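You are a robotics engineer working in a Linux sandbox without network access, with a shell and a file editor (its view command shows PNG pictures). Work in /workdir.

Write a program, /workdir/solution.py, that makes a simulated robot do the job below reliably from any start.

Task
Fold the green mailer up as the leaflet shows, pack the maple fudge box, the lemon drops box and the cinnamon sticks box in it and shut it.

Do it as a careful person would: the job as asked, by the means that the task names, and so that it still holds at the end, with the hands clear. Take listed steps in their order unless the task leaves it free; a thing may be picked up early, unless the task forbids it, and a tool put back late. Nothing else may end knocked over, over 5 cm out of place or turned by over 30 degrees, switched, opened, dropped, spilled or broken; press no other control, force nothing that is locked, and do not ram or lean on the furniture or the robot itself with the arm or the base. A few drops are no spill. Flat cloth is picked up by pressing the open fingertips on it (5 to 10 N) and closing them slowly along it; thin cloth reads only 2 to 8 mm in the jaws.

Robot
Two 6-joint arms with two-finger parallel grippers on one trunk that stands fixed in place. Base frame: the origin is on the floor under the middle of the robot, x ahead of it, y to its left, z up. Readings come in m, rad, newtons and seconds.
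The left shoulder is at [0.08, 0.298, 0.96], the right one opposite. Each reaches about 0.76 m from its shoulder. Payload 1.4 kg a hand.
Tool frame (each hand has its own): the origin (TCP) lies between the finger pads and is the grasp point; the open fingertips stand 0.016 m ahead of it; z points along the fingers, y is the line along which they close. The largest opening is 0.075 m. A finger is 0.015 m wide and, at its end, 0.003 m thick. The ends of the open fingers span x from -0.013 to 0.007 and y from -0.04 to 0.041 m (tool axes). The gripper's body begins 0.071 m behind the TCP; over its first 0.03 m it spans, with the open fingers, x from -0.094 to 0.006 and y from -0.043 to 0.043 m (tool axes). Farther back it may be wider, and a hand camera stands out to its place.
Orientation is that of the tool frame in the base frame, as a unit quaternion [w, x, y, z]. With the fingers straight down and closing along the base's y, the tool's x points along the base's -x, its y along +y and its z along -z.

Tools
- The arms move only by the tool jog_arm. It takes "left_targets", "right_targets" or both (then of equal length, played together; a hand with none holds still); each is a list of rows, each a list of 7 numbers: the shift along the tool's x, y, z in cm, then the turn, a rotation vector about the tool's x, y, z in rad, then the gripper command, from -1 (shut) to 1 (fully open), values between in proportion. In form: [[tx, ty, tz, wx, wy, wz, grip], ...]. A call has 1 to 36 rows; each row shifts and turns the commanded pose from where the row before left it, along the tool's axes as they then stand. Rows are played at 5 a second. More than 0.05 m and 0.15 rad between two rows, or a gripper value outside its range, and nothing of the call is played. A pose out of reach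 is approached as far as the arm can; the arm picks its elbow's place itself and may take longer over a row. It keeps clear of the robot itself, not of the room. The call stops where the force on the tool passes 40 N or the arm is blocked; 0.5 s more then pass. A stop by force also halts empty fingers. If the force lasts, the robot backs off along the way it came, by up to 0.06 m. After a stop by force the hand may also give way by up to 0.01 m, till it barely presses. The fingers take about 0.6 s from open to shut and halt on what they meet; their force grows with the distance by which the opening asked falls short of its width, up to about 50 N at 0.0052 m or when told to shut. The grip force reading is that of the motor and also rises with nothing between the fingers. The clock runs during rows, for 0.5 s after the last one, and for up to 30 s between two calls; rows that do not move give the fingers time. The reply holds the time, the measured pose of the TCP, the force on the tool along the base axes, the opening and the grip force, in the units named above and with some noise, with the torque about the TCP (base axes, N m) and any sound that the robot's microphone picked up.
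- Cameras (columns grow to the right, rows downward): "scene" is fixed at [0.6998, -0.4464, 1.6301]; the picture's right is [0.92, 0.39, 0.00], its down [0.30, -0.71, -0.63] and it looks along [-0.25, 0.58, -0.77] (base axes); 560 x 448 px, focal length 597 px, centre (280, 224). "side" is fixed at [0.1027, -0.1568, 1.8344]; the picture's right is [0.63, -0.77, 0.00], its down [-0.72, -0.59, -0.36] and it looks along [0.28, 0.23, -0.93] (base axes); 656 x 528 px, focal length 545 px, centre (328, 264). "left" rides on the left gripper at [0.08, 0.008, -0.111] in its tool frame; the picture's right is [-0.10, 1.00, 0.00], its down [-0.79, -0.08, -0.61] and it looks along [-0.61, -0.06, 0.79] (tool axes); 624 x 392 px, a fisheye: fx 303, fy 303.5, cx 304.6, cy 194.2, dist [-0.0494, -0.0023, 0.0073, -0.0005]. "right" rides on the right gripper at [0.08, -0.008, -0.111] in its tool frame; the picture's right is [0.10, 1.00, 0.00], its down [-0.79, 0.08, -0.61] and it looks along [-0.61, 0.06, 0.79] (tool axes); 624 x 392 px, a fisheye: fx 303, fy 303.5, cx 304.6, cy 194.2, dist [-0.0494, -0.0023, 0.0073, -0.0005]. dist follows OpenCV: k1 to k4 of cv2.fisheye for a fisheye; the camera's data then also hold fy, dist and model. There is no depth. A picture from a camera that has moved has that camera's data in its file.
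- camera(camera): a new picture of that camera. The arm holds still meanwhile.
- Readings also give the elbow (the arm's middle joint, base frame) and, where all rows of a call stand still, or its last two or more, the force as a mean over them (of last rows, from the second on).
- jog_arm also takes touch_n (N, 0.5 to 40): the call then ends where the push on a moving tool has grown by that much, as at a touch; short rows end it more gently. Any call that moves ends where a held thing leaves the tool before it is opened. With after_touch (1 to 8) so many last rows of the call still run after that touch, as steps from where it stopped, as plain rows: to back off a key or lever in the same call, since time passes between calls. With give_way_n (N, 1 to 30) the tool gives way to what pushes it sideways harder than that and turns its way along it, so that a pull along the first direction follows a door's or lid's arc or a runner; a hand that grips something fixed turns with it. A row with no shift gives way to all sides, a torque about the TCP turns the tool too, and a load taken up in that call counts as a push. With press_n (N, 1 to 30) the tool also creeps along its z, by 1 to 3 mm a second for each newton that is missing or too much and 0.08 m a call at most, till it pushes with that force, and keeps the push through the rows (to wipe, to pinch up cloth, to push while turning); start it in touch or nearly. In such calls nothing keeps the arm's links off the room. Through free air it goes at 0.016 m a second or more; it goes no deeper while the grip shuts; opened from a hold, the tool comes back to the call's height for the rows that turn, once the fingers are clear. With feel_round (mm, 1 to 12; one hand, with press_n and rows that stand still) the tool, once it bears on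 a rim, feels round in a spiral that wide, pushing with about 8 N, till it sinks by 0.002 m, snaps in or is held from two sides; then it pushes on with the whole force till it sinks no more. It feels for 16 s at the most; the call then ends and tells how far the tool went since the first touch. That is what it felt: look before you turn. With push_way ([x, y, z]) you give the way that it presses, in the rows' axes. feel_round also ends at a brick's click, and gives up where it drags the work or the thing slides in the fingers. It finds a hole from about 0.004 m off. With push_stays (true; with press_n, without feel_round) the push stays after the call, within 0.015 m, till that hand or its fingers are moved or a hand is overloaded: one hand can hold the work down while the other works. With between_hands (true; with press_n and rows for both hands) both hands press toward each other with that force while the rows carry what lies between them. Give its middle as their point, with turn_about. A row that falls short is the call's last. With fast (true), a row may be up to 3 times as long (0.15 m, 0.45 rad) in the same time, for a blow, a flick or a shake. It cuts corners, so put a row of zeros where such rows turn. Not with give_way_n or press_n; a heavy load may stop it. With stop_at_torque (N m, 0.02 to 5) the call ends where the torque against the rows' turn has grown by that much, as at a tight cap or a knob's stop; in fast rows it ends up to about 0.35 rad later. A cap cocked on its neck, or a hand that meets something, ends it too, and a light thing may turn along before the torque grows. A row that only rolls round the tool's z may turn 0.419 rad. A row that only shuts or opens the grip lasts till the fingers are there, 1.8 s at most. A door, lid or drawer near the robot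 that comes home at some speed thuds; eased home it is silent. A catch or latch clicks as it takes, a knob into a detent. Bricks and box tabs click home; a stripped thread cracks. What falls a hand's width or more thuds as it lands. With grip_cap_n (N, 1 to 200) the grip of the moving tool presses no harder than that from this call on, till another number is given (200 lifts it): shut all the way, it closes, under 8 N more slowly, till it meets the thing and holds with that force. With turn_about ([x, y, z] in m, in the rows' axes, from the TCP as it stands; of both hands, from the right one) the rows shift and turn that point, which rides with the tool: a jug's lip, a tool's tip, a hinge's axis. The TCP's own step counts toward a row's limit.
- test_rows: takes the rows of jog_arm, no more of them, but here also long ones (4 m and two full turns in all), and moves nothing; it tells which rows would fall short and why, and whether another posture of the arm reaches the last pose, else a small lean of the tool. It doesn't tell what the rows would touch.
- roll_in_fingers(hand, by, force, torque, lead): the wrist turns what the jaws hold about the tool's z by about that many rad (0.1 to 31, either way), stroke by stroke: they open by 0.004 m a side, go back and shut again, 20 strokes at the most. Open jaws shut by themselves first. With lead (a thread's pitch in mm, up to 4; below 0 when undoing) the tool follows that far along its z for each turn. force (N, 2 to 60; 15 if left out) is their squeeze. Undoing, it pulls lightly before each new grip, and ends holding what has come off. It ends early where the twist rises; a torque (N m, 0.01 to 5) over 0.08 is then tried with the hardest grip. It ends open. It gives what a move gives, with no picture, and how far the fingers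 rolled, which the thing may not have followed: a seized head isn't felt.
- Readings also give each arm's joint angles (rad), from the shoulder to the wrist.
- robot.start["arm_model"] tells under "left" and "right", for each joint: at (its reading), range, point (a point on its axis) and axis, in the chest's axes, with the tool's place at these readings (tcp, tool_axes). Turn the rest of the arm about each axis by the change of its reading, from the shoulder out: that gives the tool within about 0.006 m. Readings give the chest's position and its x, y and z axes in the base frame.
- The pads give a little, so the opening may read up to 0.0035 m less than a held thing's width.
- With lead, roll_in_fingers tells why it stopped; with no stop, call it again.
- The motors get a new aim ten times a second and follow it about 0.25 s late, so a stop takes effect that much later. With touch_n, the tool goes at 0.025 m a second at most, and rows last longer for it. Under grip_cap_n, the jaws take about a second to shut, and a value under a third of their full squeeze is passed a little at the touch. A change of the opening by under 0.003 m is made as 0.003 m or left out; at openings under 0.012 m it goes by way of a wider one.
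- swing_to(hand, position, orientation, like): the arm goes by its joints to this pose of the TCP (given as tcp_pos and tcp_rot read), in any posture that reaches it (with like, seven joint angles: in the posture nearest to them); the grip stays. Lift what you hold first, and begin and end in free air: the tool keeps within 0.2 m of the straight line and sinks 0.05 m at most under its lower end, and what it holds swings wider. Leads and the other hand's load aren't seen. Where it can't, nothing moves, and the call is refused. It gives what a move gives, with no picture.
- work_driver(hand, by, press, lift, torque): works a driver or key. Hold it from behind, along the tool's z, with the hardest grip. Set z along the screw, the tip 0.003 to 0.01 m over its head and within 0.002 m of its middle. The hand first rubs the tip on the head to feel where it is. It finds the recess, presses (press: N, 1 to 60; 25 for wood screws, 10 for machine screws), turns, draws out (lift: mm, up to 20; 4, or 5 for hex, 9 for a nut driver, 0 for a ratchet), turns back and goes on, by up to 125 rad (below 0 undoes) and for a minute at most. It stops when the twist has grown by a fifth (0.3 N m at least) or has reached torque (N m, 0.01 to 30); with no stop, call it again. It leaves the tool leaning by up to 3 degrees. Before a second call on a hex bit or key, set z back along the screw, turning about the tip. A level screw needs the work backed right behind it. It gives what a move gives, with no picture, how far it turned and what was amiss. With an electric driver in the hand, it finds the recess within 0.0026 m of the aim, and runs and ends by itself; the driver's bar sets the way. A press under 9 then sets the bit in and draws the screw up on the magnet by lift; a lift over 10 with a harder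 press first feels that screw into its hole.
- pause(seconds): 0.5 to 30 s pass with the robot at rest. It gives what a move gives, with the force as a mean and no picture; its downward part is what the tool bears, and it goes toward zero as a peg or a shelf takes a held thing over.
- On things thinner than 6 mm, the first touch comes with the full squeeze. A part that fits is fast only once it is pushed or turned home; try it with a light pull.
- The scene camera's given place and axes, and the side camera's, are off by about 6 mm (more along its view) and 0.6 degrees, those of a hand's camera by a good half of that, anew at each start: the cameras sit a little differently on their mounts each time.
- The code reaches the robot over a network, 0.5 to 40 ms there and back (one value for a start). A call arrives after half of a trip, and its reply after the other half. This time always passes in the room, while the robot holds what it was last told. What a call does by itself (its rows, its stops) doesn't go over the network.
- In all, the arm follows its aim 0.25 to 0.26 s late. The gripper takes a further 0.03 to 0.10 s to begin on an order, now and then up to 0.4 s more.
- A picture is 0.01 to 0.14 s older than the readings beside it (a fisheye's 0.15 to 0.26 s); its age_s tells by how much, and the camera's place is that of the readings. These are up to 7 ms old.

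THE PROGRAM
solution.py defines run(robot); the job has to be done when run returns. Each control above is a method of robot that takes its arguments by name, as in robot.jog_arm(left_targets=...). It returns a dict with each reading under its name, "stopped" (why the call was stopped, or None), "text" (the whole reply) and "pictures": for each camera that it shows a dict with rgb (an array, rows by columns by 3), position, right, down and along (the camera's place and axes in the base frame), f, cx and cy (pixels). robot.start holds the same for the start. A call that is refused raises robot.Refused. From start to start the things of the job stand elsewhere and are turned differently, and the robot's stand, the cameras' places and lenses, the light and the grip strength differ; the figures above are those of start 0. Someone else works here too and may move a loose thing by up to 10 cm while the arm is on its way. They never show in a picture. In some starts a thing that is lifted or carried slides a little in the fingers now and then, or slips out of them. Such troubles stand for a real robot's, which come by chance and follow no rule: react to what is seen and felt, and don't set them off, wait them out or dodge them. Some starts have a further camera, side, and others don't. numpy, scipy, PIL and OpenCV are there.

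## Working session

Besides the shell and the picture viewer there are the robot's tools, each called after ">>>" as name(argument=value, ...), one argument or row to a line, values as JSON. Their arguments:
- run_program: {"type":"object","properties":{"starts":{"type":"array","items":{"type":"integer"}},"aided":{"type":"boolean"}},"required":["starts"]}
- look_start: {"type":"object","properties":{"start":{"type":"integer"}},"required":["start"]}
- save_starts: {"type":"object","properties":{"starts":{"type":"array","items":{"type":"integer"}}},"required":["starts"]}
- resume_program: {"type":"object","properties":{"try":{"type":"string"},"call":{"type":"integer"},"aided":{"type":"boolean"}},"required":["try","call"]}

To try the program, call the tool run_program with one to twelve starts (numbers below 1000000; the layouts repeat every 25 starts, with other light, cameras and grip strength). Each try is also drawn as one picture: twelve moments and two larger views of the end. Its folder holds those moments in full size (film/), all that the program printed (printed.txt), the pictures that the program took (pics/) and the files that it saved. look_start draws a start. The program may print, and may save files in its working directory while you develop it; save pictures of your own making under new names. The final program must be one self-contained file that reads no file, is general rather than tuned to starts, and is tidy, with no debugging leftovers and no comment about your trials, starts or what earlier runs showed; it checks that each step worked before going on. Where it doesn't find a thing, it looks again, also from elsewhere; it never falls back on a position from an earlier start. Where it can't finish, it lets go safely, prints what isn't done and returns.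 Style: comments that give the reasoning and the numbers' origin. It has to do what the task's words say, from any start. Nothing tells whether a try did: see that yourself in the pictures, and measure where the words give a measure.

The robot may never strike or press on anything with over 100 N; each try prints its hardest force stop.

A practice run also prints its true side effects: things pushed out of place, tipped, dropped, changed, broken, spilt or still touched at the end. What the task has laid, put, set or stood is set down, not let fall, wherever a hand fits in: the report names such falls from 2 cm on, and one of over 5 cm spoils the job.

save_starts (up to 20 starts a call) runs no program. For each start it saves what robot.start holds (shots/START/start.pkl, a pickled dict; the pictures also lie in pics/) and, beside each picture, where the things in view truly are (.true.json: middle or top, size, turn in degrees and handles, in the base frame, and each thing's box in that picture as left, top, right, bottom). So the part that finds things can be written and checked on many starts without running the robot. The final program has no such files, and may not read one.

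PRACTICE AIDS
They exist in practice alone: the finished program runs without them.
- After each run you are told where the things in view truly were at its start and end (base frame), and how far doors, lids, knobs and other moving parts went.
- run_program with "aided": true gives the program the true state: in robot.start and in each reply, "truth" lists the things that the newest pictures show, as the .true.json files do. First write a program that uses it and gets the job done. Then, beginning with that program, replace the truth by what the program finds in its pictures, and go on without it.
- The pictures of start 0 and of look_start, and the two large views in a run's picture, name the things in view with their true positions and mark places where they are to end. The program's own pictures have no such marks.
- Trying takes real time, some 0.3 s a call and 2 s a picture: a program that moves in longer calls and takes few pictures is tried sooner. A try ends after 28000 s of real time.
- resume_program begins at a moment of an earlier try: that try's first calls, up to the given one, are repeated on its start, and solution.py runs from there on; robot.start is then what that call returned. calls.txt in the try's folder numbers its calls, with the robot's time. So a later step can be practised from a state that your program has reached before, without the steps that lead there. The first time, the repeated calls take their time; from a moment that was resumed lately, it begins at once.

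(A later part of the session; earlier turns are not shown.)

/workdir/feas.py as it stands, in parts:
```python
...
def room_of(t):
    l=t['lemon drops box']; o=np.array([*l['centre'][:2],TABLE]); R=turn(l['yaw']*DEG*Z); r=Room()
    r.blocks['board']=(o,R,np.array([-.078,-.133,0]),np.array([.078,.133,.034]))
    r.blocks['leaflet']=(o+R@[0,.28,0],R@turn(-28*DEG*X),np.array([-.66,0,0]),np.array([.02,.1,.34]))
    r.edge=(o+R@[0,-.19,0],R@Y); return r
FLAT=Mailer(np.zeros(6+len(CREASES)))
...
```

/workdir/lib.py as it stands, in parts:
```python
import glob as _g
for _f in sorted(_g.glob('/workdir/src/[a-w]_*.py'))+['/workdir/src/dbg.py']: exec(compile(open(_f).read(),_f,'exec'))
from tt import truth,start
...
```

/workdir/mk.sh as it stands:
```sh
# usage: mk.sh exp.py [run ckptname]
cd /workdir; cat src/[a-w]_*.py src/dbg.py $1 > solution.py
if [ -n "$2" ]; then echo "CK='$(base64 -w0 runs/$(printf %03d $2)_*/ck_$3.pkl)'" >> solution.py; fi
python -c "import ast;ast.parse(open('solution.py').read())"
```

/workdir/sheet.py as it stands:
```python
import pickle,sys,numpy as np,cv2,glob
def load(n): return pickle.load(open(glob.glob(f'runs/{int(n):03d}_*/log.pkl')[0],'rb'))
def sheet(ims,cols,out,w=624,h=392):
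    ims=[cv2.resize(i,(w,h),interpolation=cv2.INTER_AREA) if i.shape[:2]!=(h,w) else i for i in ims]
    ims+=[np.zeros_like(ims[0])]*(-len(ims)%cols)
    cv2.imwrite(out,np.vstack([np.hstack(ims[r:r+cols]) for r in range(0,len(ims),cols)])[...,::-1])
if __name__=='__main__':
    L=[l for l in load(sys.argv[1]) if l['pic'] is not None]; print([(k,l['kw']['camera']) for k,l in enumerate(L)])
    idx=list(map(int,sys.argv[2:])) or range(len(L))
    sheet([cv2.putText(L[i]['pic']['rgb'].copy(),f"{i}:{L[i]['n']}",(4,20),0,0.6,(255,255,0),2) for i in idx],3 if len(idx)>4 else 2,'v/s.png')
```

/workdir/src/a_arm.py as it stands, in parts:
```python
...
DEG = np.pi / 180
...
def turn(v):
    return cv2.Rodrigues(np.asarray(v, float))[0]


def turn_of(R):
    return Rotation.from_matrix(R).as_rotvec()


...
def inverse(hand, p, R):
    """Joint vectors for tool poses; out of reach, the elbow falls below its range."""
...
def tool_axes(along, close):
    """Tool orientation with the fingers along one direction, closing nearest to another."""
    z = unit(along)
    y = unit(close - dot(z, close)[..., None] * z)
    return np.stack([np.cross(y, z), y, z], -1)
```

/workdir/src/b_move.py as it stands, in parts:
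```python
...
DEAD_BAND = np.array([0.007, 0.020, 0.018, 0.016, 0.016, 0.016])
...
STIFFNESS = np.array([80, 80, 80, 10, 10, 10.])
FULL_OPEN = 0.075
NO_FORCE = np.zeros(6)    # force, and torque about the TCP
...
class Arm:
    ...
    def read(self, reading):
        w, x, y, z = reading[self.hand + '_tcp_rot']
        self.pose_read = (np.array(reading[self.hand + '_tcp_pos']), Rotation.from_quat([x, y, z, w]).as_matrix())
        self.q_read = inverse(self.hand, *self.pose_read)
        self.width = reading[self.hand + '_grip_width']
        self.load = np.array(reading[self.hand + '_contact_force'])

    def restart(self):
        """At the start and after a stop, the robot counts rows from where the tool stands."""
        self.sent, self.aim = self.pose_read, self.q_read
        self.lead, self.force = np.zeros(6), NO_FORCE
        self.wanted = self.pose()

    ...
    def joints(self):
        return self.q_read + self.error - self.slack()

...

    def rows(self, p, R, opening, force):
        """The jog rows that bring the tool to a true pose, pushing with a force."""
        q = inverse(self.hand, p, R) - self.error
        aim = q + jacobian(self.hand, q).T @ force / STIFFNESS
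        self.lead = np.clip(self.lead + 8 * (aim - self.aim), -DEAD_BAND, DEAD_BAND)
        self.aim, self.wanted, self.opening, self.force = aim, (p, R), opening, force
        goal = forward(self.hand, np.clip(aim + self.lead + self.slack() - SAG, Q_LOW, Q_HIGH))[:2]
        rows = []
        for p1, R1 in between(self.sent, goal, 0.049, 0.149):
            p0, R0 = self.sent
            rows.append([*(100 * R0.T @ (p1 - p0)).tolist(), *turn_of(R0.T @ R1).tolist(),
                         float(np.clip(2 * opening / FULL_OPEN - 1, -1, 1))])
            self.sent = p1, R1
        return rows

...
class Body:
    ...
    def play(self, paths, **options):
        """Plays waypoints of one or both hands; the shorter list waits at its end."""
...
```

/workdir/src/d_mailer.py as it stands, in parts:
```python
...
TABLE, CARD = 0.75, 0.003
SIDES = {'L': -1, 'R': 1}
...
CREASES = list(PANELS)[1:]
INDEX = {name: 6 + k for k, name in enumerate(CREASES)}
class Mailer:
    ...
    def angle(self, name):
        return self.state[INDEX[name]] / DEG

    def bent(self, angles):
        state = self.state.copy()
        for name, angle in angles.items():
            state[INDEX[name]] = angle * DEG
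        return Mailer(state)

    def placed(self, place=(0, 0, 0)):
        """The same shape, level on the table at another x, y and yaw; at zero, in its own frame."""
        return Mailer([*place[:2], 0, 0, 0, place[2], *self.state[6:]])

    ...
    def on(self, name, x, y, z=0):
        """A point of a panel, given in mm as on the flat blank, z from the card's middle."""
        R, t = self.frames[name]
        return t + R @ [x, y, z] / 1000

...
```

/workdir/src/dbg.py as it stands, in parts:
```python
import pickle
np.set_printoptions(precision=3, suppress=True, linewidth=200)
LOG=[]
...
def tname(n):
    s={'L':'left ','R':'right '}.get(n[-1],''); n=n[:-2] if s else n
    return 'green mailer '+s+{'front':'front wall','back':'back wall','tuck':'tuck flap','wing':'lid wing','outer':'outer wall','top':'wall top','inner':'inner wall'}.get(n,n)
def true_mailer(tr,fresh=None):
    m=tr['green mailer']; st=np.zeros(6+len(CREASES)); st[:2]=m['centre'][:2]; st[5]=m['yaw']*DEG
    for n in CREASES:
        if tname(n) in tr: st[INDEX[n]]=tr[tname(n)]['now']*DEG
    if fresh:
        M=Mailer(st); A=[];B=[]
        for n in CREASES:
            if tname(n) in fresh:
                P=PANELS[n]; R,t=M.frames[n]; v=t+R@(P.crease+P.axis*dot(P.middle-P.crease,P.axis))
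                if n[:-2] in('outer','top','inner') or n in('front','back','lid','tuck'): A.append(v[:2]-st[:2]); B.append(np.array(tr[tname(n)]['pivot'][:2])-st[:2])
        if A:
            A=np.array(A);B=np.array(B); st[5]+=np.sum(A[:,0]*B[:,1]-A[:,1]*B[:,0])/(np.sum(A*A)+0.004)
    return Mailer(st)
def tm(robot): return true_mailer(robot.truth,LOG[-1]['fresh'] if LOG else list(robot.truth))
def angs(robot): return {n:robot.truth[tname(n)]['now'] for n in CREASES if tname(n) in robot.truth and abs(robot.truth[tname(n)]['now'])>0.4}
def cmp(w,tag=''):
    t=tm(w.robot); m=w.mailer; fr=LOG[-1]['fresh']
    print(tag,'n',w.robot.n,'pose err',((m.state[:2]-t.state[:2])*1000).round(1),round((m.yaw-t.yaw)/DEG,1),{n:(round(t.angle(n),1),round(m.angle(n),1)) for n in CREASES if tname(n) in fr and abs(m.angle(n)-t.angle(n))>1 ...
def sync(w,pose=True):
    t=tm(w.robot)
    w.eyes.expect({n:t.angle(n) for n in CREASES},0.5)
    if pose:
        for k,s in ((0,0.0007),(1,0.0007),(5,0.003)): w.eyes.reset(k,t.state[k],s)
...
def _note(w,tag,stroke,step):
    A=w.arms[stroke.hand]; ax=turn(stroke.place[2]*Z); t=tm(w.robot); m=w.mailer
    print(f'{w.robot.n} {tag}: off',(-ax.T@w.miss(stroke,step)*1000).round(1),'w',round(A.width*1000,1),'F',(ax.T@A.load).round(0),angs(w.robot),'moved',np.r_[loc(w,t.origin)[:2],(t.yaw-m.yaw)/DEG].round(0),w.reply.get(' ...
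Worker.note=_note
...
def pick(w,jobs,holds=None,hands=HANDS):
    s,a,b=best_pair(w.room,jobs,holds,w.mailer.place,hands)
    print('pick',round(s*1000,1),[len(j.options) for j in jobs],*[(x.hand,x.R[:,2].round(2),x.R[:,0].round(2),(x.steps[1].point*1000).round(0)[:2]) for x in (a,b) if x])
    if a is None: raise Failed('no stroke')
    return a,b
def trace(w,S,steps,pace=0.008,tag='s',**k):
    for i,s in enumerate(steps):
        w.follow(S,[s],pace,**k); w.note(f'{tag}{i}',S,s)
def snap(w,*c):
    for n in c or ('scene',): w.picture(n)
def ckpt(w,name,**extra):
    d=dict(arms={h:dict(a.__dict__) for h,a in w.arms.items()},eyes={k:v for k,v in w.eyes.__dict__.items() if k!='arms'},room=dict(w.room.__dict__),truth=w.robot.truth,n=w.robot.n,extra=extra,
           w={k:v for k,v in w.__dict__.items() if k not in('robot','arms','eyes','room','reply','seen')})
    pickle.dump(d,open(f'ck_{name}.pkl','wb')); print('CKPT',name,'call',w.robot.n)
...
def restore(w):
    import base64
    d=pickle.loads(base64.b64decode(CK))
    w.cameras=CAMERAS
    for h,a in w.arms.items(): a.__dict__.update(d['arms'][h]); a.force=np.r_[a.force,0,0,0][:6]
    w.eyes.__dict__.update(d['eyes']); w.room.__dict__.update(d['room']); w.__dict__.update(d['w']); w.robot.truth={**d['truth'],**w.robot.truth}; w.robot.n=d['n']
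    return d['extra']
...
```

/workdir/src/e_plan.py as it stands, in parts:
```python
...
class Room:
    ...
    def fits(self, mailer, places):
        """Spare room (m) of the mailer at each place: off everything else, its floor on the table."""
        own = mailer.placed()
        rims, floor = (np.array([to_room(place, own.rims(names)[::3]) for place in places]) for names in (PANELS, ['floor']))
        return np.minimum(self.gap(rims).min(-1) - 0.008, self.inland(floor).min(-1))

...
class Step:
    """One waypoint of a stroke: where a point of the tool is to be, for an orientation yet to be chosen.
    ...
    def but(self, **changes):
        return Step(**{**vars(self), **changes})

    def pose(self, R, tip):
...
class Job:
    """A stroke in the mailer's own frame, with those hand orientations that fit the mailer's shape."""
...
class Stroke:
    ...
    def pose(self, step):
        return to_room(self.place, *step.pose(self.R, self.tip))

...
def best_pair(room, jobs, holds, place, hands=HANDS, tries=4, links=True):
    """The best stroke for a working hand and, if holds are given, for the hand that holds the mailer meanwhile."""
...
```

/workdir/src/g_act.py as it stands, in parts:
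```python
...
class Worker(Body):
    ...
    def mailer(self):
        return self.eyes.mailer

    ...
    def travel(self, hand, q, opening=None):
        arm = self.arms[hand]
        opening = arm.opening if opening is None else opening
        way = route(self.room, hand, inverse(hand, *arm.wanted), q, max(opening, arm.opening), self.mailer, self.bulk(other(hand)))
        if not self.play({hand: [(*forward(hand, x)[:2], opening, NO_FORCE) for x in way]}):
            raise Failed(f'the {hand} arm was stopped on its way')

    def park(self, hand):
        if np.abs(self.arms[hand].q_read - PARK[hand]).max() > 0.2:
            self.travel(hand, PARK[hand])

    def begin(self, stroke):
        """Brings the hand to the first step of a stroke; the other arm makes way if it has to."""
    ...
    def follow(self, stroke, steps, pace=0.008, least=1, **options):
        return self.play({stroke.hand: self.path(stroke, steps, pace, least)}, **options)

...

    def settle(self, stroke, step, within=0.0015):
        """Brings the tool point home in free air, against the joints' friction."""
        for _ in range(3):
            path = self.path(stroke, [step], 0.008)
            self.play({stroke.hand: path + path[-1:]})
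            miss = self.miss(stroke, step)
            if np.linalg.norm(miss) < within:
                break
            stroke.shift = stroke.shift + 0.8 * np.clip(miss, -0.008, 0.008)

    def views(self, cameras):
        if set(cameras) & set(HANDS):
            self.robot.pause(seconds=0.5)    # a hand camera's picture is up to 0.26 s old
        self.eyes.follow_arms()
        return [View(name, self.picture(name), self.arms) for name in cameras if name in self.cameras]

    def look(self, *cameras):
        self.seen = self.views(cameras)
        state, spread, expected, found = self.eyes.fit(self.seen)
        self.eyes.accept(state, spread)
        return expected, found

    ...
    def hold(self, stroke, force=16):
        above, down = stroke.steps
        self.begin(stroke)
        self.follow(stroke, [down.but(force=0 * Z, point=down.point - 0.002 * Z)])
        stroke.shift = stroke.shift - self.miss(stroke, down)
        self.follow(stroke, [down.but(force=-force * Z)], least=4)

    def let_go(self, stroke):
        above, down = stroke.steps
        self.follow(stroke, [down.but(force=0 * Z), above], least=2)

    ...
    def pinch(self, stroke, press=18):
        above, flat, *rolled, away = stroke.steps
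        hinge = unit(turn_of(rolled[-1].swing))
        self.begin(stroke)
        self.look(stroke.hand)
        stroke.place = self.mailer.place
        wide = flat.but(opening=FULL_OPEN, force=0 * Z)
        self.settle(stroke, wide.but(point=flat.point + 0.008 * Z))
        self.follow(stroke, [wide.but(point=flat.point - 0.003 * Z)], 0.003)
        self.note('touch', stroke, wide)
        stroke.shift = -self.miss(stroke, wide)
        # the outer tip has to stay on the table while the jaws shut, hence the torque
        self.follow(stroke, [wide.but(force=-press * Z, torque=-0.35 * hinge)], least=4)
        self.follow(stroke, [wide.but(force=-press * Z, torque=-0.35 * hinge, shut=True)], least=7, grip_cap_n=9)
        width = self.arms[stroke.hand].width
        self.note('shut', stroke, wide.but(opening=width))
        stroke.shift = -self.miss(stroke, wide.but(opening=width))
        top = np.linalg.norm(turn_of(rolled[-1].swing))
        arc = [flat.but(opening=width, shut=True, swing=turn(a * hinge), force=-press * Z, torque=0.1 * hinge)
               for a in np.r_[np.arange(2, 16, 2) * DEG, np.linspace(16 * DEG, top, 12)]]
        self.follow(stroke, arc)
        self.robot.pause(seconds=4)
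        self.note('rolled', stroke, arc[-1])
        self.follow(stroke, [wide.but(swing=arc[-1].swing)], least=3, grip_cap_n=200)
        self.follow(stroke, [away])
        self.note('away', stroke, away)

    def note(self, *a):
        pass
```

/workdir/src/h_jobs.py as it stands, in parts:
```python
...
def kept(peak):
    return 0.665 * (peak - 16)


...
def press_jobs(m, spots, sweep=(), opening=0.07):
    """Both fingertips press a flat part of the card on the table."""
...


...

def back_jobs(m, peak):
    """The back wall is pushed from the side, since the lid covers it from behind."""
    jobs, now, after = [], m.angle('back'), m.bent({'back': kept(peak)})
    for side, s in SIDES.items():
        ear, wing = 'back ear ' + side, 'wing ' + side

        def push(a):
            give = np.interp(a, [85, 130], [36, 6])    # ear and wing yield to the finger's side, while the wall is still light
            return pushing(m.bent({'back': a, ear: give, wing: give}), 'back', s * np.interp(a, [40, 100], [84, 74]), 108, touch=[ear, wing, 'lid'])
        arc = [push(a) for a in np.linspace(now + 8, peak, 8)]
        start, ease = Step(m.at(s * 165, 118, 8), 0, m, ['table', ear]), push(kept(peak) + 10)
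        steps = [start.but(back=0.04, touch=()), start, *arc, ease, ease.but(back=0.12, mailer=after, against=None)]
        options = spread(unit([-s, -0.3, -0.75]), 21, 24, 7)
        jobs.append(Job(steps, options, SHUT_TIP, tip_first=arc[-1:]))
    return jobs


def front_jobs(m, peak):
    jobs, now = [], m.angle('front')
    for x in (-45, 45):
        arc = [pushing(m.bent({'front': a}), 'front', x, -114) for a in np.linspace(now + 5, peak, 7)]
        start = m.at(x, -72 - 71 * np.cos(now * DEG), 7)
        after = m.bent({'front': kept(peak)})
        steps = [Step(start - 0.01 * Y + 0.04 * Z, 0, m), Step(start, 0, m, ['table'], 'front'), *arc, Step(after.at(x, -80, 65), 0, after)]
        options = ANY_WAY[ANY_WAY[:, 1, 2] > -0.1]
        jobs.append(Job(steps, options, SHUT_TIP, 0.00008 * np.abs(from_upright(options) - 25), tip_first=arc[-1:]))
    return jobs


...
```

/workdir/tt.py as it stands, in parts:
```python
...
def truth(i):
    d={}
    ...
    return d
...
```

View /workdir/v/s.png

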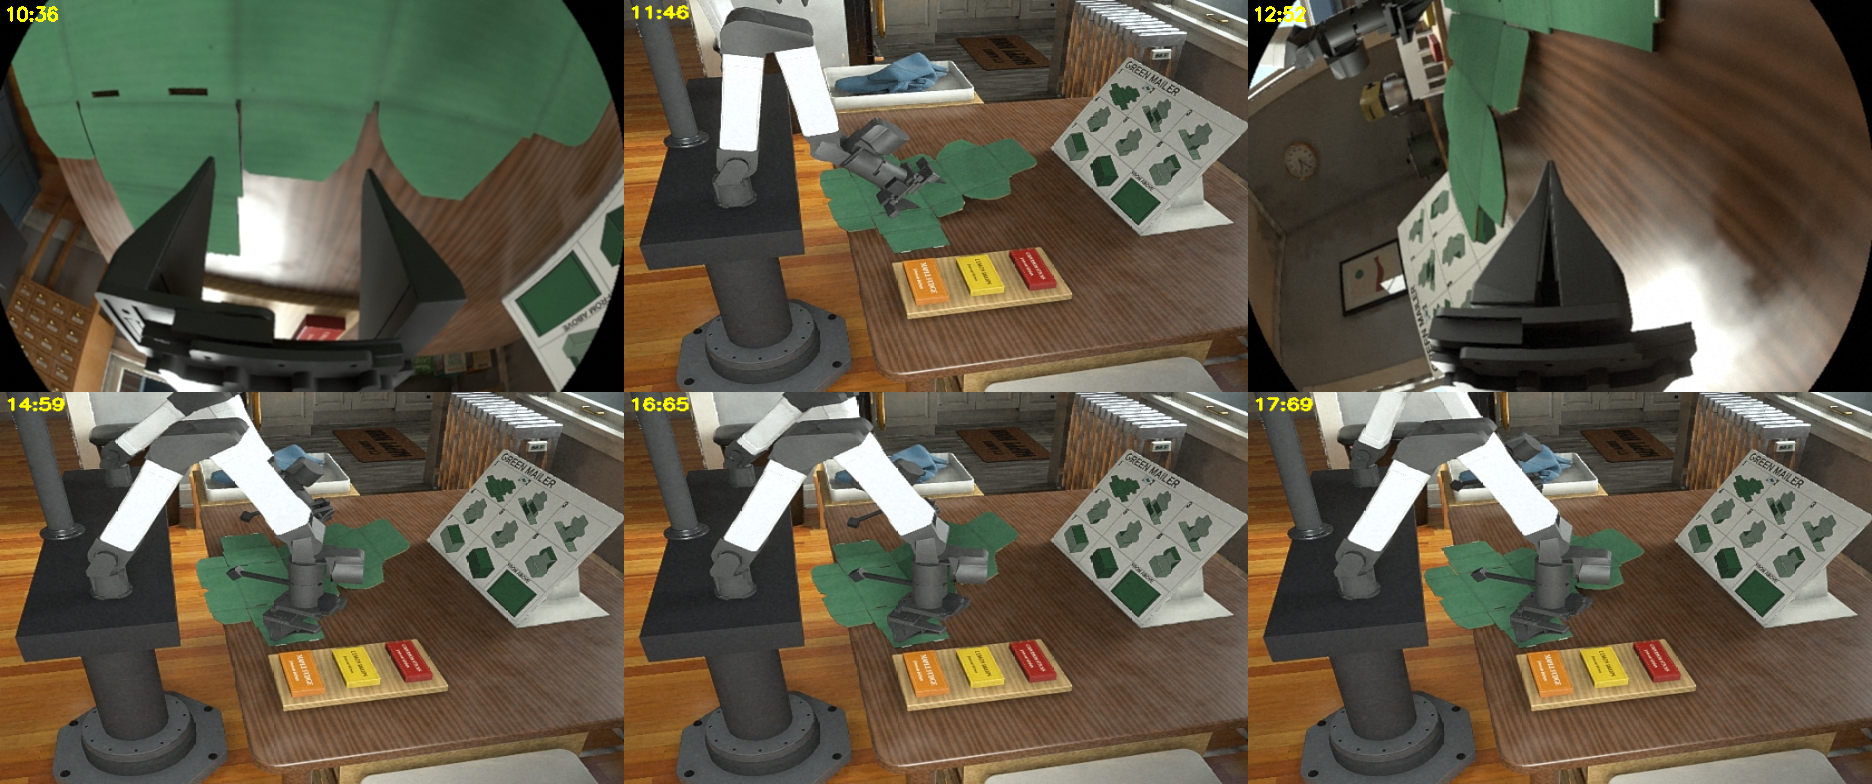

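```bash
cd /workdir; python - <<'EOF'
s=open('/workdir/src/h_jobs.py').read()
a=s.index('def back_jobs'); b=s.index('def front_jobs')
s=s[:a]+'''def gripping(m, name, x, y, opening=CARD, **more):
    """The jaws on both faces of a panel; the options are given as on the flat blank."""
    return Step(m.on(name, x, y), opening, m, (name,), swing=m.frames[name][0], shut=opening == CARD, **more)


def back_jobs(m, peak):
    """The lid covers the back wall from behind, so a wing serves as the handle that swings both over."""
    jobs, now = [], m.angle('back')
    for (side, s), (first, last) in itertools.product(SIDES.items(), ((20, -12), (35, -20))):
        wing = 'wing ' + side

        def at(a, bend, opening=CARD, **more):
            return gripping(m.bent({'back': a, 'lid': 0, wing: bend}), wing, s * 130, 193, opening, **more)
        start, end = at(now, first, 0.07).but(mailer=m), at(kept(peak), 0, 0.04)
        arc = [at(a, np.interp(a, [50, 120], [first, last])) for a in np.linspace(now, peak, 9)]
        steps = [start.but(back=0.05, touch=()), start, *arc, at((peak + kept(peak)) / 2, last / 2), at(kept(peak), 0), end, end.but(back=0.05)]
        options = np.array([tool_axes(turn(s * a * DEG * Z) @ (-s * X), way * Z) for a in range(-10, 51, 10) for way in (1, -1)])
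        jobs.append(Job(steps, options, 0 * Z, 0.0001 * (first - 20)))
    return jobs


'''+s[b:]
open('/workdir/src/h_jobs.py','w').write(s)
EOF
cat > t1.py <<'EOF'
from feas import *
m=FLAT
BK=back_jobs(m.bent({'back':18}),140)
sw=[m.bent({'back':a}) for a in (90,120,140)]
HS=press_jobs(m,[(-140,0),(140,0),(-60,-100),(60,-100),(0,-100),(-115,-90),(115,-90)],sw)
print([len(j.options) for j in BK+HS])
for i in (4,8,0):
    t=truth(i); r=room_of(t); c=t['green mailer']; p0=np.array([*c['centre'][:2],c['yaw']*DEG])
    P=np.array([[x,y,a*DEG] for x in np.arange(.26,.46,.03) for y in p0[1]+np.arange(-.15,.16,.03) for a in range(-120,-29,15)])
    P=P[r.fits(m,P)>0]; print(i,p0,len(P))
    out=[(*best_pair(r,BK,HS,p,tries=2),p) for p in P]
    print(sum(o[0]>0 for o in out),sum(o[0]>0.008 for o in out))
    for o in sorted(out,key=lambda o:-o[0])[:25:5]: print(round(o[0]*1000,1),o[3][:2],round(o[3][2]/DEG),o[1].hand,o[1].steps[1].point[:2],o[2].steps[1].point[:2])
EOF
time python t1.py
```

```text
[12, 14, 12, 14, 19, 19, 0, 0, 0, 29, 29]
4 [ 0.417 -0.141 -1.396] 196
115 59
10.5 [ 0.35  -0.171] -75 left [-0.127  0.181] [ 0.115 -0.09 ]
10.5 [ 0.38  -0.171] -90 left [-0.127  0.181] [ 0.115 -0.09 ]
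10.5 [ 0.38  -0.111] -90 left [-0.127  0.181] [ 0.115 -0.09 ]
10.5 [ 0.38  -0.081] -60 left [-0.127  0.181] [ 0.115 -0.09 ]
10.5 [ 0.38  -0.021] -105 right [0.121 0.178] [-0.115 -0.09 ]
8 [ 0.401  0.186 -0.768] 111
39 21
10.5 [0.32  0.186] -105 right [0.121 0.178] [-0.115 -0.09 ]
10.5 [0.32  0.336] -105 right [0.121 0.178] [-0.115 -0.09 ]
10.5 [0.35  0.276] -90 right [0.127 0.181] [-0.115 -0.09 ]
10.5 [0.38  0.276] -105 right [0.127 0.181] [-0.115 -0.09 ]
9.4 [0.35  0.216] -90 right [0.121 0.178] [-0.115 -0.09 ]
0 [ 0.325  0.269 -0.628] 94
24 9
10.5 [0.26  0.359] -90 right [0.121 0.178] [-0.115 -0.09 ]
10.5 [0.35  0.269] -90 right [0.121 0.178] [-0.115 -0.09 ]
7.5 [0.32  0.209] -90 right [0.121 0.178] [-0.115 -0.09 ]
7.5 [0.29  0.209] -90 right [0.121 0.178] [-0.14  0.  ]
7.4 [0.26  0.269] -75 right [0.127 0.181] [-0.14  0.  ]
real	0m27.768s
user	0m27.526s
sys	0m0.301s
```

```bash
cd /workdir; cat > src/e13.py <<'EOF'
def main(w):
    restore(w); m=w.mailer.placed()
    S,H=pick(w,back_jobs(m,140),press_jobs(m,[(-140,0),(140,0),(-115,-90),(115,-90)],[m.bent({'back':a}) for a in (90,120,140)]))
    w.park(H.hand); w.park(S.hand); w.hold(H); w.begin(S); w.look(S.hand); S.place=w.mailer.place
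    w.follow(S,S.steps[1:2]); w.note('at',S,S.steps[1]); snap(w,S.hand)
    w.follow(S,S.steps[2:3],least=5); w.note('grip',S,S.steps[2]); snap(w,S.hand)
    for i,s in enumerate(S.steps[3:-4]):
        w.follow(S,[s]); w.note(f's{i}',S,s)
        if i in(3,7): snap(w,'side')
    w.robot.pause(seconds=5); trace(w,S,S.steps[-4:]); snap(w,'scene','side'); sync(w); w.let_go(H); ckpt(w,'back')
EOF
sh mk.sh src/e13.py 21 pinched
```

```text
(no output)
```

>>> resume_program(
  try="021_start4",
  call=46,
  aided=true,
)

```text
start 4: the program ran to its end; ended at 148 s after 29 calls; force stops 0; side effects: none; picture: runs/022_start4/film.png
truly, at the start (base frame, m): green mailer middle [0.417, -0.141, 0.751], turned -80.0 degrees; maple fudge box middle [0.342, -0.53, 0.774], turned -90.0 degrees; green mailer inside top [0.421, -0.141, 0.753], turned -80.0 degrees; lemon drops box middle [0.43, -0.53, 0.774], turned -90.0 degrees; cinnamon sticks box middle [0.518, -0.53, 0.774], turned -90.0 degrees; green mailer left front ear middle [0.308, -0.043, 0.751], turned to -0.0 degrees (shut 90.0, open 0.0); green mailer right front ear middle [0.347, -0.27, 0.751], turned to -0.0 degrees (shut 90.0, open 0.0); green mailer left wall top middle [0.388, 0.024, 0.751], turned to 0.0 degrees (shut 90.0, open 0.0); green mailer left outer wall middle [0.395, -0.014, 0.751], turned to -0.0 degrees (shut 90.0, open 0.0); green mailer left inner wall middle [0.382, 0.062, 0.751], turned to 0.0 degrees (shut 90.0, open 0.0); green mailer front wall middle [0.327, -0.157, 0.751], turned to 0.0 degrees (shut 90.0, open 0.0); green mailer right outer wall middle [0.439, -0.268, 0.751], turned to -0.0 degrees (shut 90.0, open 0.0); green mailer right wall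 top middle [0.446, -0.307, 0.751], turned to 0.0 degrees (shut 90.0, open 0.0); green mailer right inner wall middle [0.452, -0.344, 0.751], turned to 0.0 degrees (shut 90.0, open 0.0); green mailer left back ear middle [0.487, -0.012, 0.751], turned to 0.0 degrees (shut 90.0, open 0.0); green mailer back wall middle [0.508, -0.126, 0.751], turned to -0.0 degrees (shut 90.0, open 0.0)
truly, at the end (base frame, m): green mailer middle [0.339, -0.165, 0.751], turned -85.0 degrees; maple fudge box middle [0.342, -0.53, 0.774], turned -90.0 degrees; green mailer inside top [0.343, -0.165, 0.753], turned -85.0 degrees; lemon drops box middle [0.43, -0.53, 0.774], turned -90.0 degrees; cinnamon sticks box middle [0.518, -0.53, 0.774], turned -90.0 degrees; green mailer right outer wall middle [0.35, -0.294, 0.751], turned to -0.0 degrees (shut 90.0, open 0.0); green mailer right wall top middle [0.353, -0.333, 0.752], turned to 0.4 degrees (shut 90.0, open 0.0); green mailer left lid wing middle [0.444, -0.048, 0.858], turned to 1.6 degrees (shut 90.0, open 0.0); green mailer right front ear middle [0.258, -0.288, 0.752], turned to 1.4 degrees (shut 90.0, open 0.0); green mailer right inner wall middle [0.356, -0.371, 0.752], turned to 0.1 degrees (shut 90.0, open 0.0); green mailer right back ear middle [0.426, -0.273, 0.778], turned to 3.8 degrees (shut 90.0, open 0.0); green mailer left back ear middle [0.407, -0.044, 0.777], turned to 0.2 degrees (shut 90.0, open 0.0); green mailer right lid wing middle [0.463, -0.263, 0.858], turned to 0.1 degrees (shut 90.0, open 0.0); green mailer front wall middle [0.247, -0.173, 0.752], turned to 0.2 degrees (shut 90.0, open 0.0); green mailer left wall top middle [0.324, 0.002, 0.752], turned to 0.0 degrees (shut 90.0, open 0.0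); green mailer left inner wall middle [0.321, 0.04, 0.752], turned to 0.0 degrees (shut 90.0, open 0.0)
truly, parts that move: green mailer left front ear turns from 90 (shut) to 0 (open) degrees: -0 at the start, -0 to -0 on the way, 0 at the end; green mailer right front ear turns from 90 (shut) to 0 (open) degrees: -0 at the start, -0 to 1.6 on the way, 1.4 at the end; green mailer left wall top turns from 90 (shut) to 0 (open) degrees: 0 at the start, 0 to 0 on the way, 0 at the end; green mailer left outer wall turns from 90 (shut) to 0 (open) degrees: -0 at the start, -0 to 0.1 on the way, 0.1 at the end; green mailer left inner wall turns from 90 (shut) to 0 (open) degrees: 0 at the start, 0 to 0 on the way, 0 at the end; green mailer front wall turns from 90 (shut) to 0 (open) degrees: 0 at the start, 0 to 0.2 on the way, 0.2 at the end; green mailer right outer wall turns from 90 (shut) to 0 (open) degrees: -0 at the start, -0 to 1.7 on the way, -0 at the end; green mailer right wall top turns from 90 (shut) to 0 (open) degrees: 0 at the start, 0 to 0.4 on the way, 0.4 at the end
pick 2.2 [12, 14, 12, 14] ('left', array([ 0.98, -0.17,  0.  ]), array([-0.17, -0.98,  0.  ]), array([-127.,  181.])) ('right', array([-0.45,  0.45, -0.77]), array([-0.54,  0.54,  0.64]), array([140.,   0.]))
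54 at: off [-0.3  7.9 10.5] w 70.1 F [-3. -7.  3.] {'back': 17.9, 'back ear R': 3.8} moved [-1. -0.  0.] 
56 grip: off [ 1.7 10.6 11.6] w 2.1 F [-2. -6.  3.] {'back': 18.2, 'lid': 0.7, 'wing L': 19.3, 'front ear R': 1.6, 'back ear R': 3.8, 'outer R': 1.7} moved [-1. -0. -0.] 
58 s0: off [-0.4 10.   7.1] w 2.1 F [ 2.  6. -1.] {'back': 27.1, 'lid': 5.9, 'wing L': 19.9, 'front ear R': 1.4, 'back ear R': 3.8, 'outer R': 1.0} moved [-2. -2.  0.] 
59 s1: off [-0.4 10.7  7. ] w 2.1 F [ 2.  5. -1.] {'back': 37.8, 'lid': 10.5, 'wing L': 20.1, 'front ear R': 1.4, 'back ear R': 3.8, 'outer R': 0.9} moved [-2. -2.  0.] 
60 s2: off [-1.7 12.1  8.1] w 2.1 F [ 2.  5. -1.] {'back': 48.9, 'lid': 14.9, 'wing L': 14.0, 'front ear R': 1.4, 'back ear R': 3.8, 'outer R': 0.8} moved [-2. -3.  1.] 
61 s3: off [-1.5 12.8 11.2] w 2.1 F [ 2.  5. -1.] {'back': 48.9, 'lid': 20.5, 'wing L': 7.3, 'front ear R': 1.4, 'back ear R': 3.8, 'outer R': 0.7} moved [-2. -3.  1.] 
63 s4: off [-2.2 11.5 14.3] w 2.1 F [ 1.  4. -1.] {'back': 48.9, 'lid': 24.6, 'front ear R': 1.4, 'back ear R': 3.8} moved [-2. -3.  1.] 
64 s5: off [-0.5 13.6 19.4] w 1.9 F [-2.  4. -1.] {'back': 48.9, 'lid': 32.7, 'wing L': -5.5, 'front ear R': 1.4, 'back ear R': 3.8} moved [-1. -2.  1.] 
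65 s6: off [ 0.1 16.8 21.2] w 1.9 F [-3.  3.  0.] {'back': 48.9, 'lid': 45.8, 'wing L': -8.1, 'front ear R': 1.4, 'back ear R': 3.8, 'outer R': 0.5} moved [-1. -2.  0.] 
66 s7: off [ 0.6 15.7 26.3] w 1.9 F [-7.  1.  8.] {'back': 48.9, 'lid': 53.2, 'wing L': -6.5, 'front ear R': 1.4, 'back ear R': 3.8, 'outer R': 0.9} moved [-1. -1. -0.] 
69 s0: off [ 2.8 17.9 20.4] w 1.9 F [-1. -0. -3.] {'back': 48.9, 'lid': 36.8, 'wing L': -2.4, 'front ear R': 1.4, 'back ear R': 3.8, 'outer R': 0.8} moved [-0. -0. -1.] 
70 s1: off [ 2.  14.7 13.7] w 1.9 F [-1. -4.  2.] {'back': 48.9, 'lid': 25.3, 'wing L': 1.6, 'front ear R': 1.4, 'back ear R': 3.8, 'outer R': 0.9} moved [-0. -1. -0.] 
71 s2: off [0.2 9.8 8.6] w 40.0 F [-1. -3.  1.] {'back': 48.9, 'lid': 26.0, 'wing L': 1.7, 'front ear R': 1.4, 'back ear R': 3.8} moved [-1. -1. -0.] 
72 s3: off [-0.6  4.4 -0.6] w 40.0 F [ 3.  4. -4.] {'back': 48.9, 'lid': 26.0, 'wing L': 1.6, 'front ear R': 1.4, 'back ear R': 3.8} moved [-1. -1. -0.] 
CKPT back call 75
```

```bash
cd /workdir; python - <<'EOF'
s=open('/workdir/src/dbg.py').read()
s=s.replace("""    if fresh:
        M=""","""    if fresh:
        ax=turn(st[5]*Z); get=lambda n,k:np.array(tr[tname(n)][k]); has=lambda n:tname(n) in fresh
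        def el(n,sg):
            a=ax.T@get(n,'axis')*(-SIDES[n[-1]]); a=a*sg; return np.arctan2(a[2],a[1]*sg)
        for wall,sg in(('back',1),('front',-1)):
            for sd in 'LR':
                if not has(wall) and has(f'{wall} ear {sd}'): st[INDEX[wall]]=el(f'{wall} ear {sd}',sg)
        if not(has('back') or has('back ear L') or has('back ear R')) and has('lid'):
            a=ax.T@(get('lid','pivot')-[*st[:2],TABLE+.0015]); st[INDEX['back']]=np.arctan2(a[2],a[1]-.0566)
        for sd in 'LR':
            if not has('lid') and has('wing '+sd): st[INDEX['lid']]=(el('wing '+sd,1)+1)%(2*np.pi)-1-st[INDEX['back']]
        for n in ('front','back','lid'):
            if not has(n): tr[tname(n)]={**tr.get(tname(n),{}),'now':round(st[INDEX[n]]/DEG,1)}
        M=""")
s=s.replace("def angs(robot): return {n:robot.truth[tname(n)]['now'] for n in CREASES if tname(n) in robot.truth and abs(robot.truth[tname(n)]['now'])>0.4}",
"""def angs(robot):
    t=tm(robot); fr=LOG[-1]['fresh'] if LOG else []; ab=lambda n:n.replace('front ear ','fe').replace('back ear ','be').replace(' ','')
    return ' '.join(f"{ab(n)}{'=' if tname(n) in fr else '~'}{t.angle(n):.0f}" for n in CREASES if abs(t.angle(n))>2)+(f" TILT{robot.truth['green mailer']['tilt']}" if robot.truth['green mailer']['tilt']>1 else '')""")
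s=s.replace("""round(1),'w',round(A.width*1000,1)""","""round(1),'rot',(ax.T@turn_of(A.pose()[1]@stroke.pose(step)[1].T)/DEG).round(0),'w',round(A.width*1000,1)""")
open('/workdir/src/dbg.py','w').write(s)
EOF
cat > t1.py <<'EOF'
from feas import *
for l in load(22):
    if l['call']!='jog_arm' or l['n']<54: continue
    t=true_mailer(l['truth'],l['fresh']); w,x,y,z=l['r']['left_tcp_rot']; R=t.axes.T@Rotation.from_quat([x,y,z,w]).as_matrix()
    print(l['n'],[round(t.angle(n)) for n in('back','lid','wing L')],'hand roll',round(np.arctan2(R[1,1],-R[2,1])/DEG*-1)%180,(t.axes.T@l['r']['left_torque']).round(2),l['truth']['green mailer']['tilt'],l['truth']['green mailer']['centre'],l['r']['left_joint angles'][4:])
EOF
python t1.py; python sheet.py 22 0 1 2 3 4 6 >/dev/null
```

```text
54 [18, 0, 0] hand roll 159 [-0.03  0.   -0.06] 0 [0.34, -0.165, 0.751] [0.059, 0.503, 0.494]
56 [18, 1, 19] hand roll 159 [-0.02 -0.18  0.12] 2 [0.34, -0.165, 0.754] [0.052, 0.504, 0.499]
58 [27, 6, 20] hand roll 144 [-0.29 -0.38  0.31] 1 [0.338, -0.164, 0.753] [-0.195, 0.602, 0.394]
59 [38, 10, 20] hand roll 129 [-0.33 -0.33  0.12] 1 [0.338, -0.164, 0.753] [-0.431, 0.714, 0.279]
60 [49, 15, 14] hand roll 114 [-0.28 -0.26  0.22] 1 [0.337, -0.164, 0.753] [-0.702, 0.695, 0.136]
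61 [59, 20, 7] hand roll 98 [-0.33 -0.31  0.18] 1 [0.337, -0.164, 0.753] [-0.887, 0.653, -0.07]
63 [72, 25, 0] hand roll 82 [-0.24 -0.26  0.13] 0 [0.337, -0.164, 0.752] [-0.988, 0.607, -0.332]
64 [80, 33, -6] hand roll 65 [-0.09 -0.3  -0.06] 0 [0.338, -0.165, 0.752] [-0.972, 0.606, -0.66]
65 [85, 46, -8] hand roll 48 [-0.17 -0.23 -0.05] 0 [0.338, -0.165, 0.752] [-1.031, 0.705, -0.969]
66 [94, 53, -6] hand roll 32 [-0.01 -0.24 -0.21] 1 [0.339, -0.165, 0.753] [-1.36, 0.892, -1.173]
69 [80, 37, -2] hand roll 62 [ 0.19 -0.25  0.07] 1 [0.34, -0.166, 0.753] [-1.045, 0.661, -0.684]
70 [62, 25, 2] hand roll 92 [ 0.22 -0.28  0.12] 1 [0.339, -0.166, 0.753] [-0.836, 0.534, -0.208]
71 [56, 26, 2] hand roll 95 [ 0.12 -0.04  0.05] 0 [0.339, -0.165, 0.752] [-0.798, 0.525, -0.187]
72 [49, 27, 2] hand roll 95 [ 0.02 -0.    0.08] 0 [0.339, -0.165, 0.752] [-0.714, 0.412, -0.302]
75 [49, 27, 2] hand roll 95 [ 0.08 -0.01  0.08] 0 [0.339, -0.165, 0.751] [-0.709, 0.408, -0.305]
```

View /workdir/v/s.png

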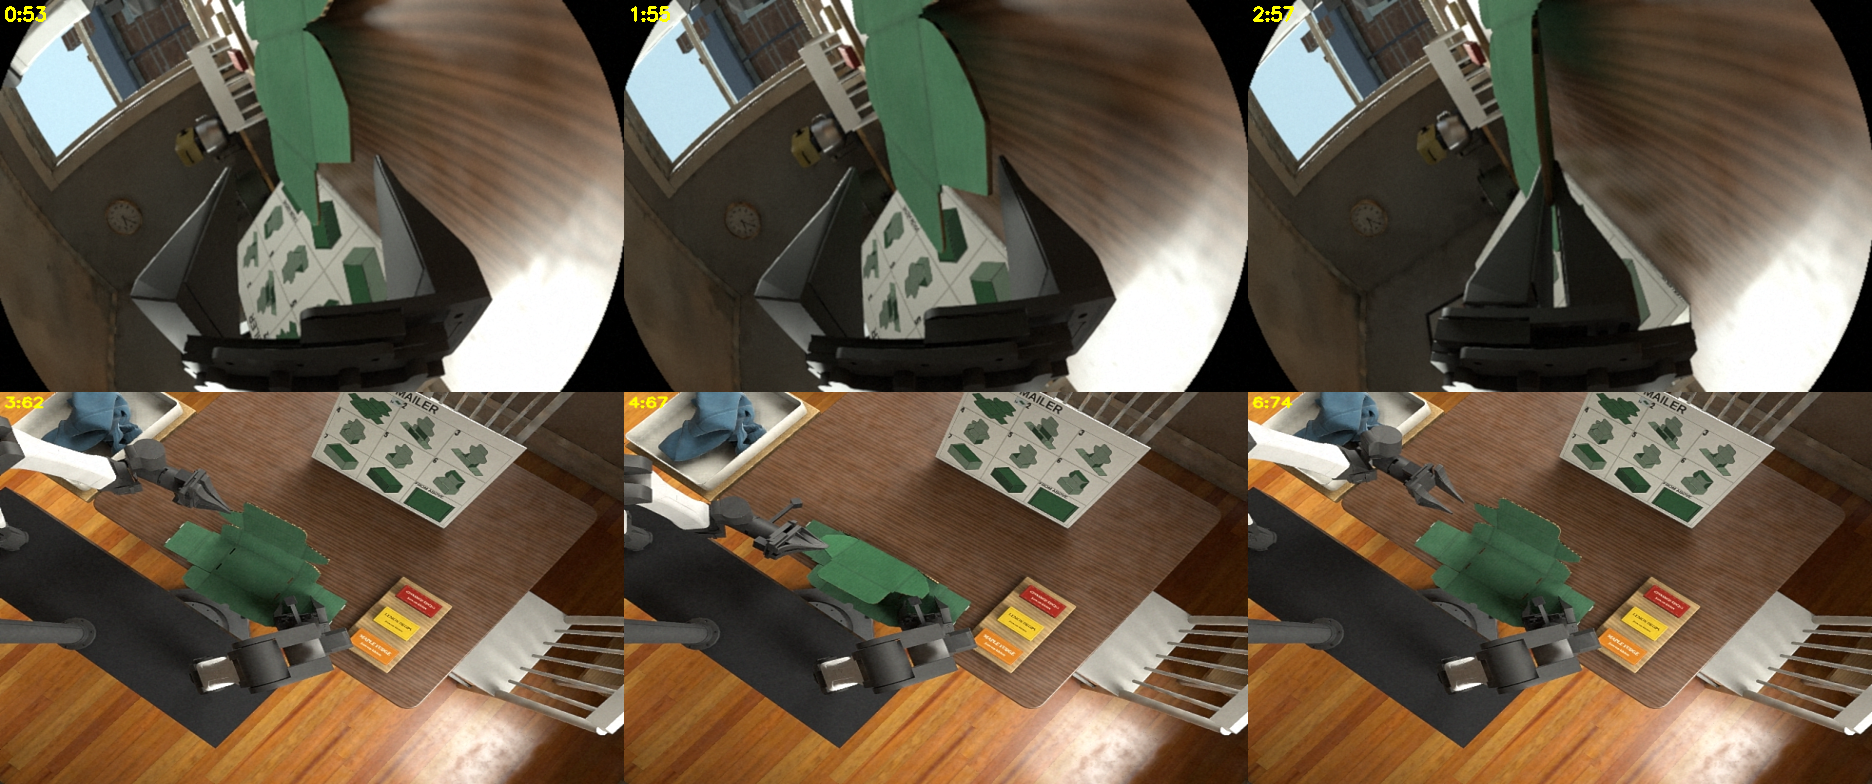

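```bash
cd /workdir; python - <<'EOF'
s=open('/workdir/src/b_move.py').read()
s=s.replace("""        self.lead, self.force = np.zeros(6), NO_FORCE
""","""        self.lead, self.trim, self.force = np.zeros(6), np.zeros(6), NO_FORCE
""")
s=s.replace("""        aim = q + jacobian""","""        aim = q + self.trim + jacobian""")
s=s.replace("""    def rows(self""","""    def correct(self, gain=0.8, most=1.0):
        \"\"\"Adds what the joints fell short by to their aim: called often, this stiffens the arm up to a limit.\"\"\"
        miss = inverse(self.hand, *self.wanted) - self.joints()
        self.trim = np.clip(self.trim + gain * miss * (np.abs(miss) > DEAD_BAND / 10), -most * TRIM, most * TRIM)

    def rows(self""")
s=s.replace("""FULL_OPEN =""","""TRIM = np.array([3, 4, 3, 1.8, 1.5, 1.0]) / STIFFNESS    # torques for about 8 N at the fingertips
FULL_OPEN =""")
open('/workdir/src/b_move.py','w').write(s)
s=open('/workdir/src/g_act.py').read()
a=s.index('    def settle('); b=s.index('    def views(')
s=s[:a]+'''    def settle(self, stroke, step, within=0.0012, **options):
        """Brings the tool point home in free air, against the joints' friction."""
        for k in range(5):
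            self.follow(stroke, [step], **options)
            if np.linalg.norm(self.miss(stroke, step)) < within:
                break
            self.arms[stroke.hand].correct()

    def track(self, stroke, steps, pace=0.006, rows=2, most=1.0, **options):
        """Follows steps in short calls, making up after each for what the load held the arm back."""
        path = self.path(stroke, steps, pace)
        for k in range(0, len(path), rows):
            if not self.play({stroke.hand: path[k:k + rows]}, **options):
                return False
            self.arms[stroke.hand].correct(0.6, most)
        return True

'''+s[b:]
s=s.replace("""        if not self.play({hand: [(*forward""","""        arm.trim = np.zeros(6)
        if not self.play({hand: [(*forward""")
s=s.replace("""shut=True, swing=turn(a * hinge), force=-press * Z,""","""shut=True, swing=turn(a * hinge), force=-np.interp(a, [0.15, 0.5], [press, 10]) * Z,""")
open('/workdir/src/g_act.py','w').write(s)
s=open('/workdir/src/dbg.py').read()
s=s.replace("""a.__dict__.update(d['arms'][h]); a.force=np.r_[a.force,0,0,0][:6]""","""a.__dict__.update(d['arms'][h])""")
s=s.replace("""'F',(ax.T@A.load).round(0),""","""'F',(ax.T@A.load).round(0),'trim',(A.trim*1000).round(0).astype(int),""")
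s=s.replace("np.set_printoptions(precision=3, suppress=True, linewidth=200)","np.set_printoptions(precision=3, suppress=True, linewidth=200, formatter={'float':lambda v:f'{v:.4g}' if abs(v)>1e-4 else '0'})")
open('/workdir/src/dbg.py','w').write(s)
s=open('/workdir/src/h_jobs.py').read()
s=s.replace("""m.bent({'back': a, 'lid': 0, wing: bend})""","""m.bent({'back': a, 'lid': np.interp(a, [now, 60], [m.angle('lid'), -8]), wing: bend})""")
open('/workdir/src/h_jobs.py','w').write(s)
EOF
cat > src/e13.py <<'EOF'
def main(w):
    restore(w); m=w.mailer.placed()
    S,H=pick(w,back_jobs(m,140),press_jobs(m,[(-140,0),(140,0),(-115,-90),(115,-90),(200,0)],[m.bent({'back':a}) for a in (90,120,140)]))
    w.park(H.hand); w.park(S.hand); w.hold(H); w.begin(S); w.look(S.hand); S.place=w.mailer.place
    for k in range(4): w.follow(S,S.steps[1:2]); w.note('at',S,S.steps[1]); w.arms[S.hand].correct()
    w.follow(S,S.steps[2:3],least=5); w.note('grip',S,S.steps[2])
    for i,s in enumerate(S.steps[3:-4]):
        w.track(S,[s]); w.note(f's{i}',S,s)
    for k in range(3): w.track(S,[s]); w.note(f's{i}',S,s)
    w.robot.pause(seconds=3)
    for s in S.steps[-4:]: w.track(S,[s]); w.note('b',S,s)
    snap(w,'scene','side'); sync(w); w.let_go(H); ckpt(w,'back')
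EOF
sh mk.sh src/e13.py 21 pinched
```

```text
(no output)
```

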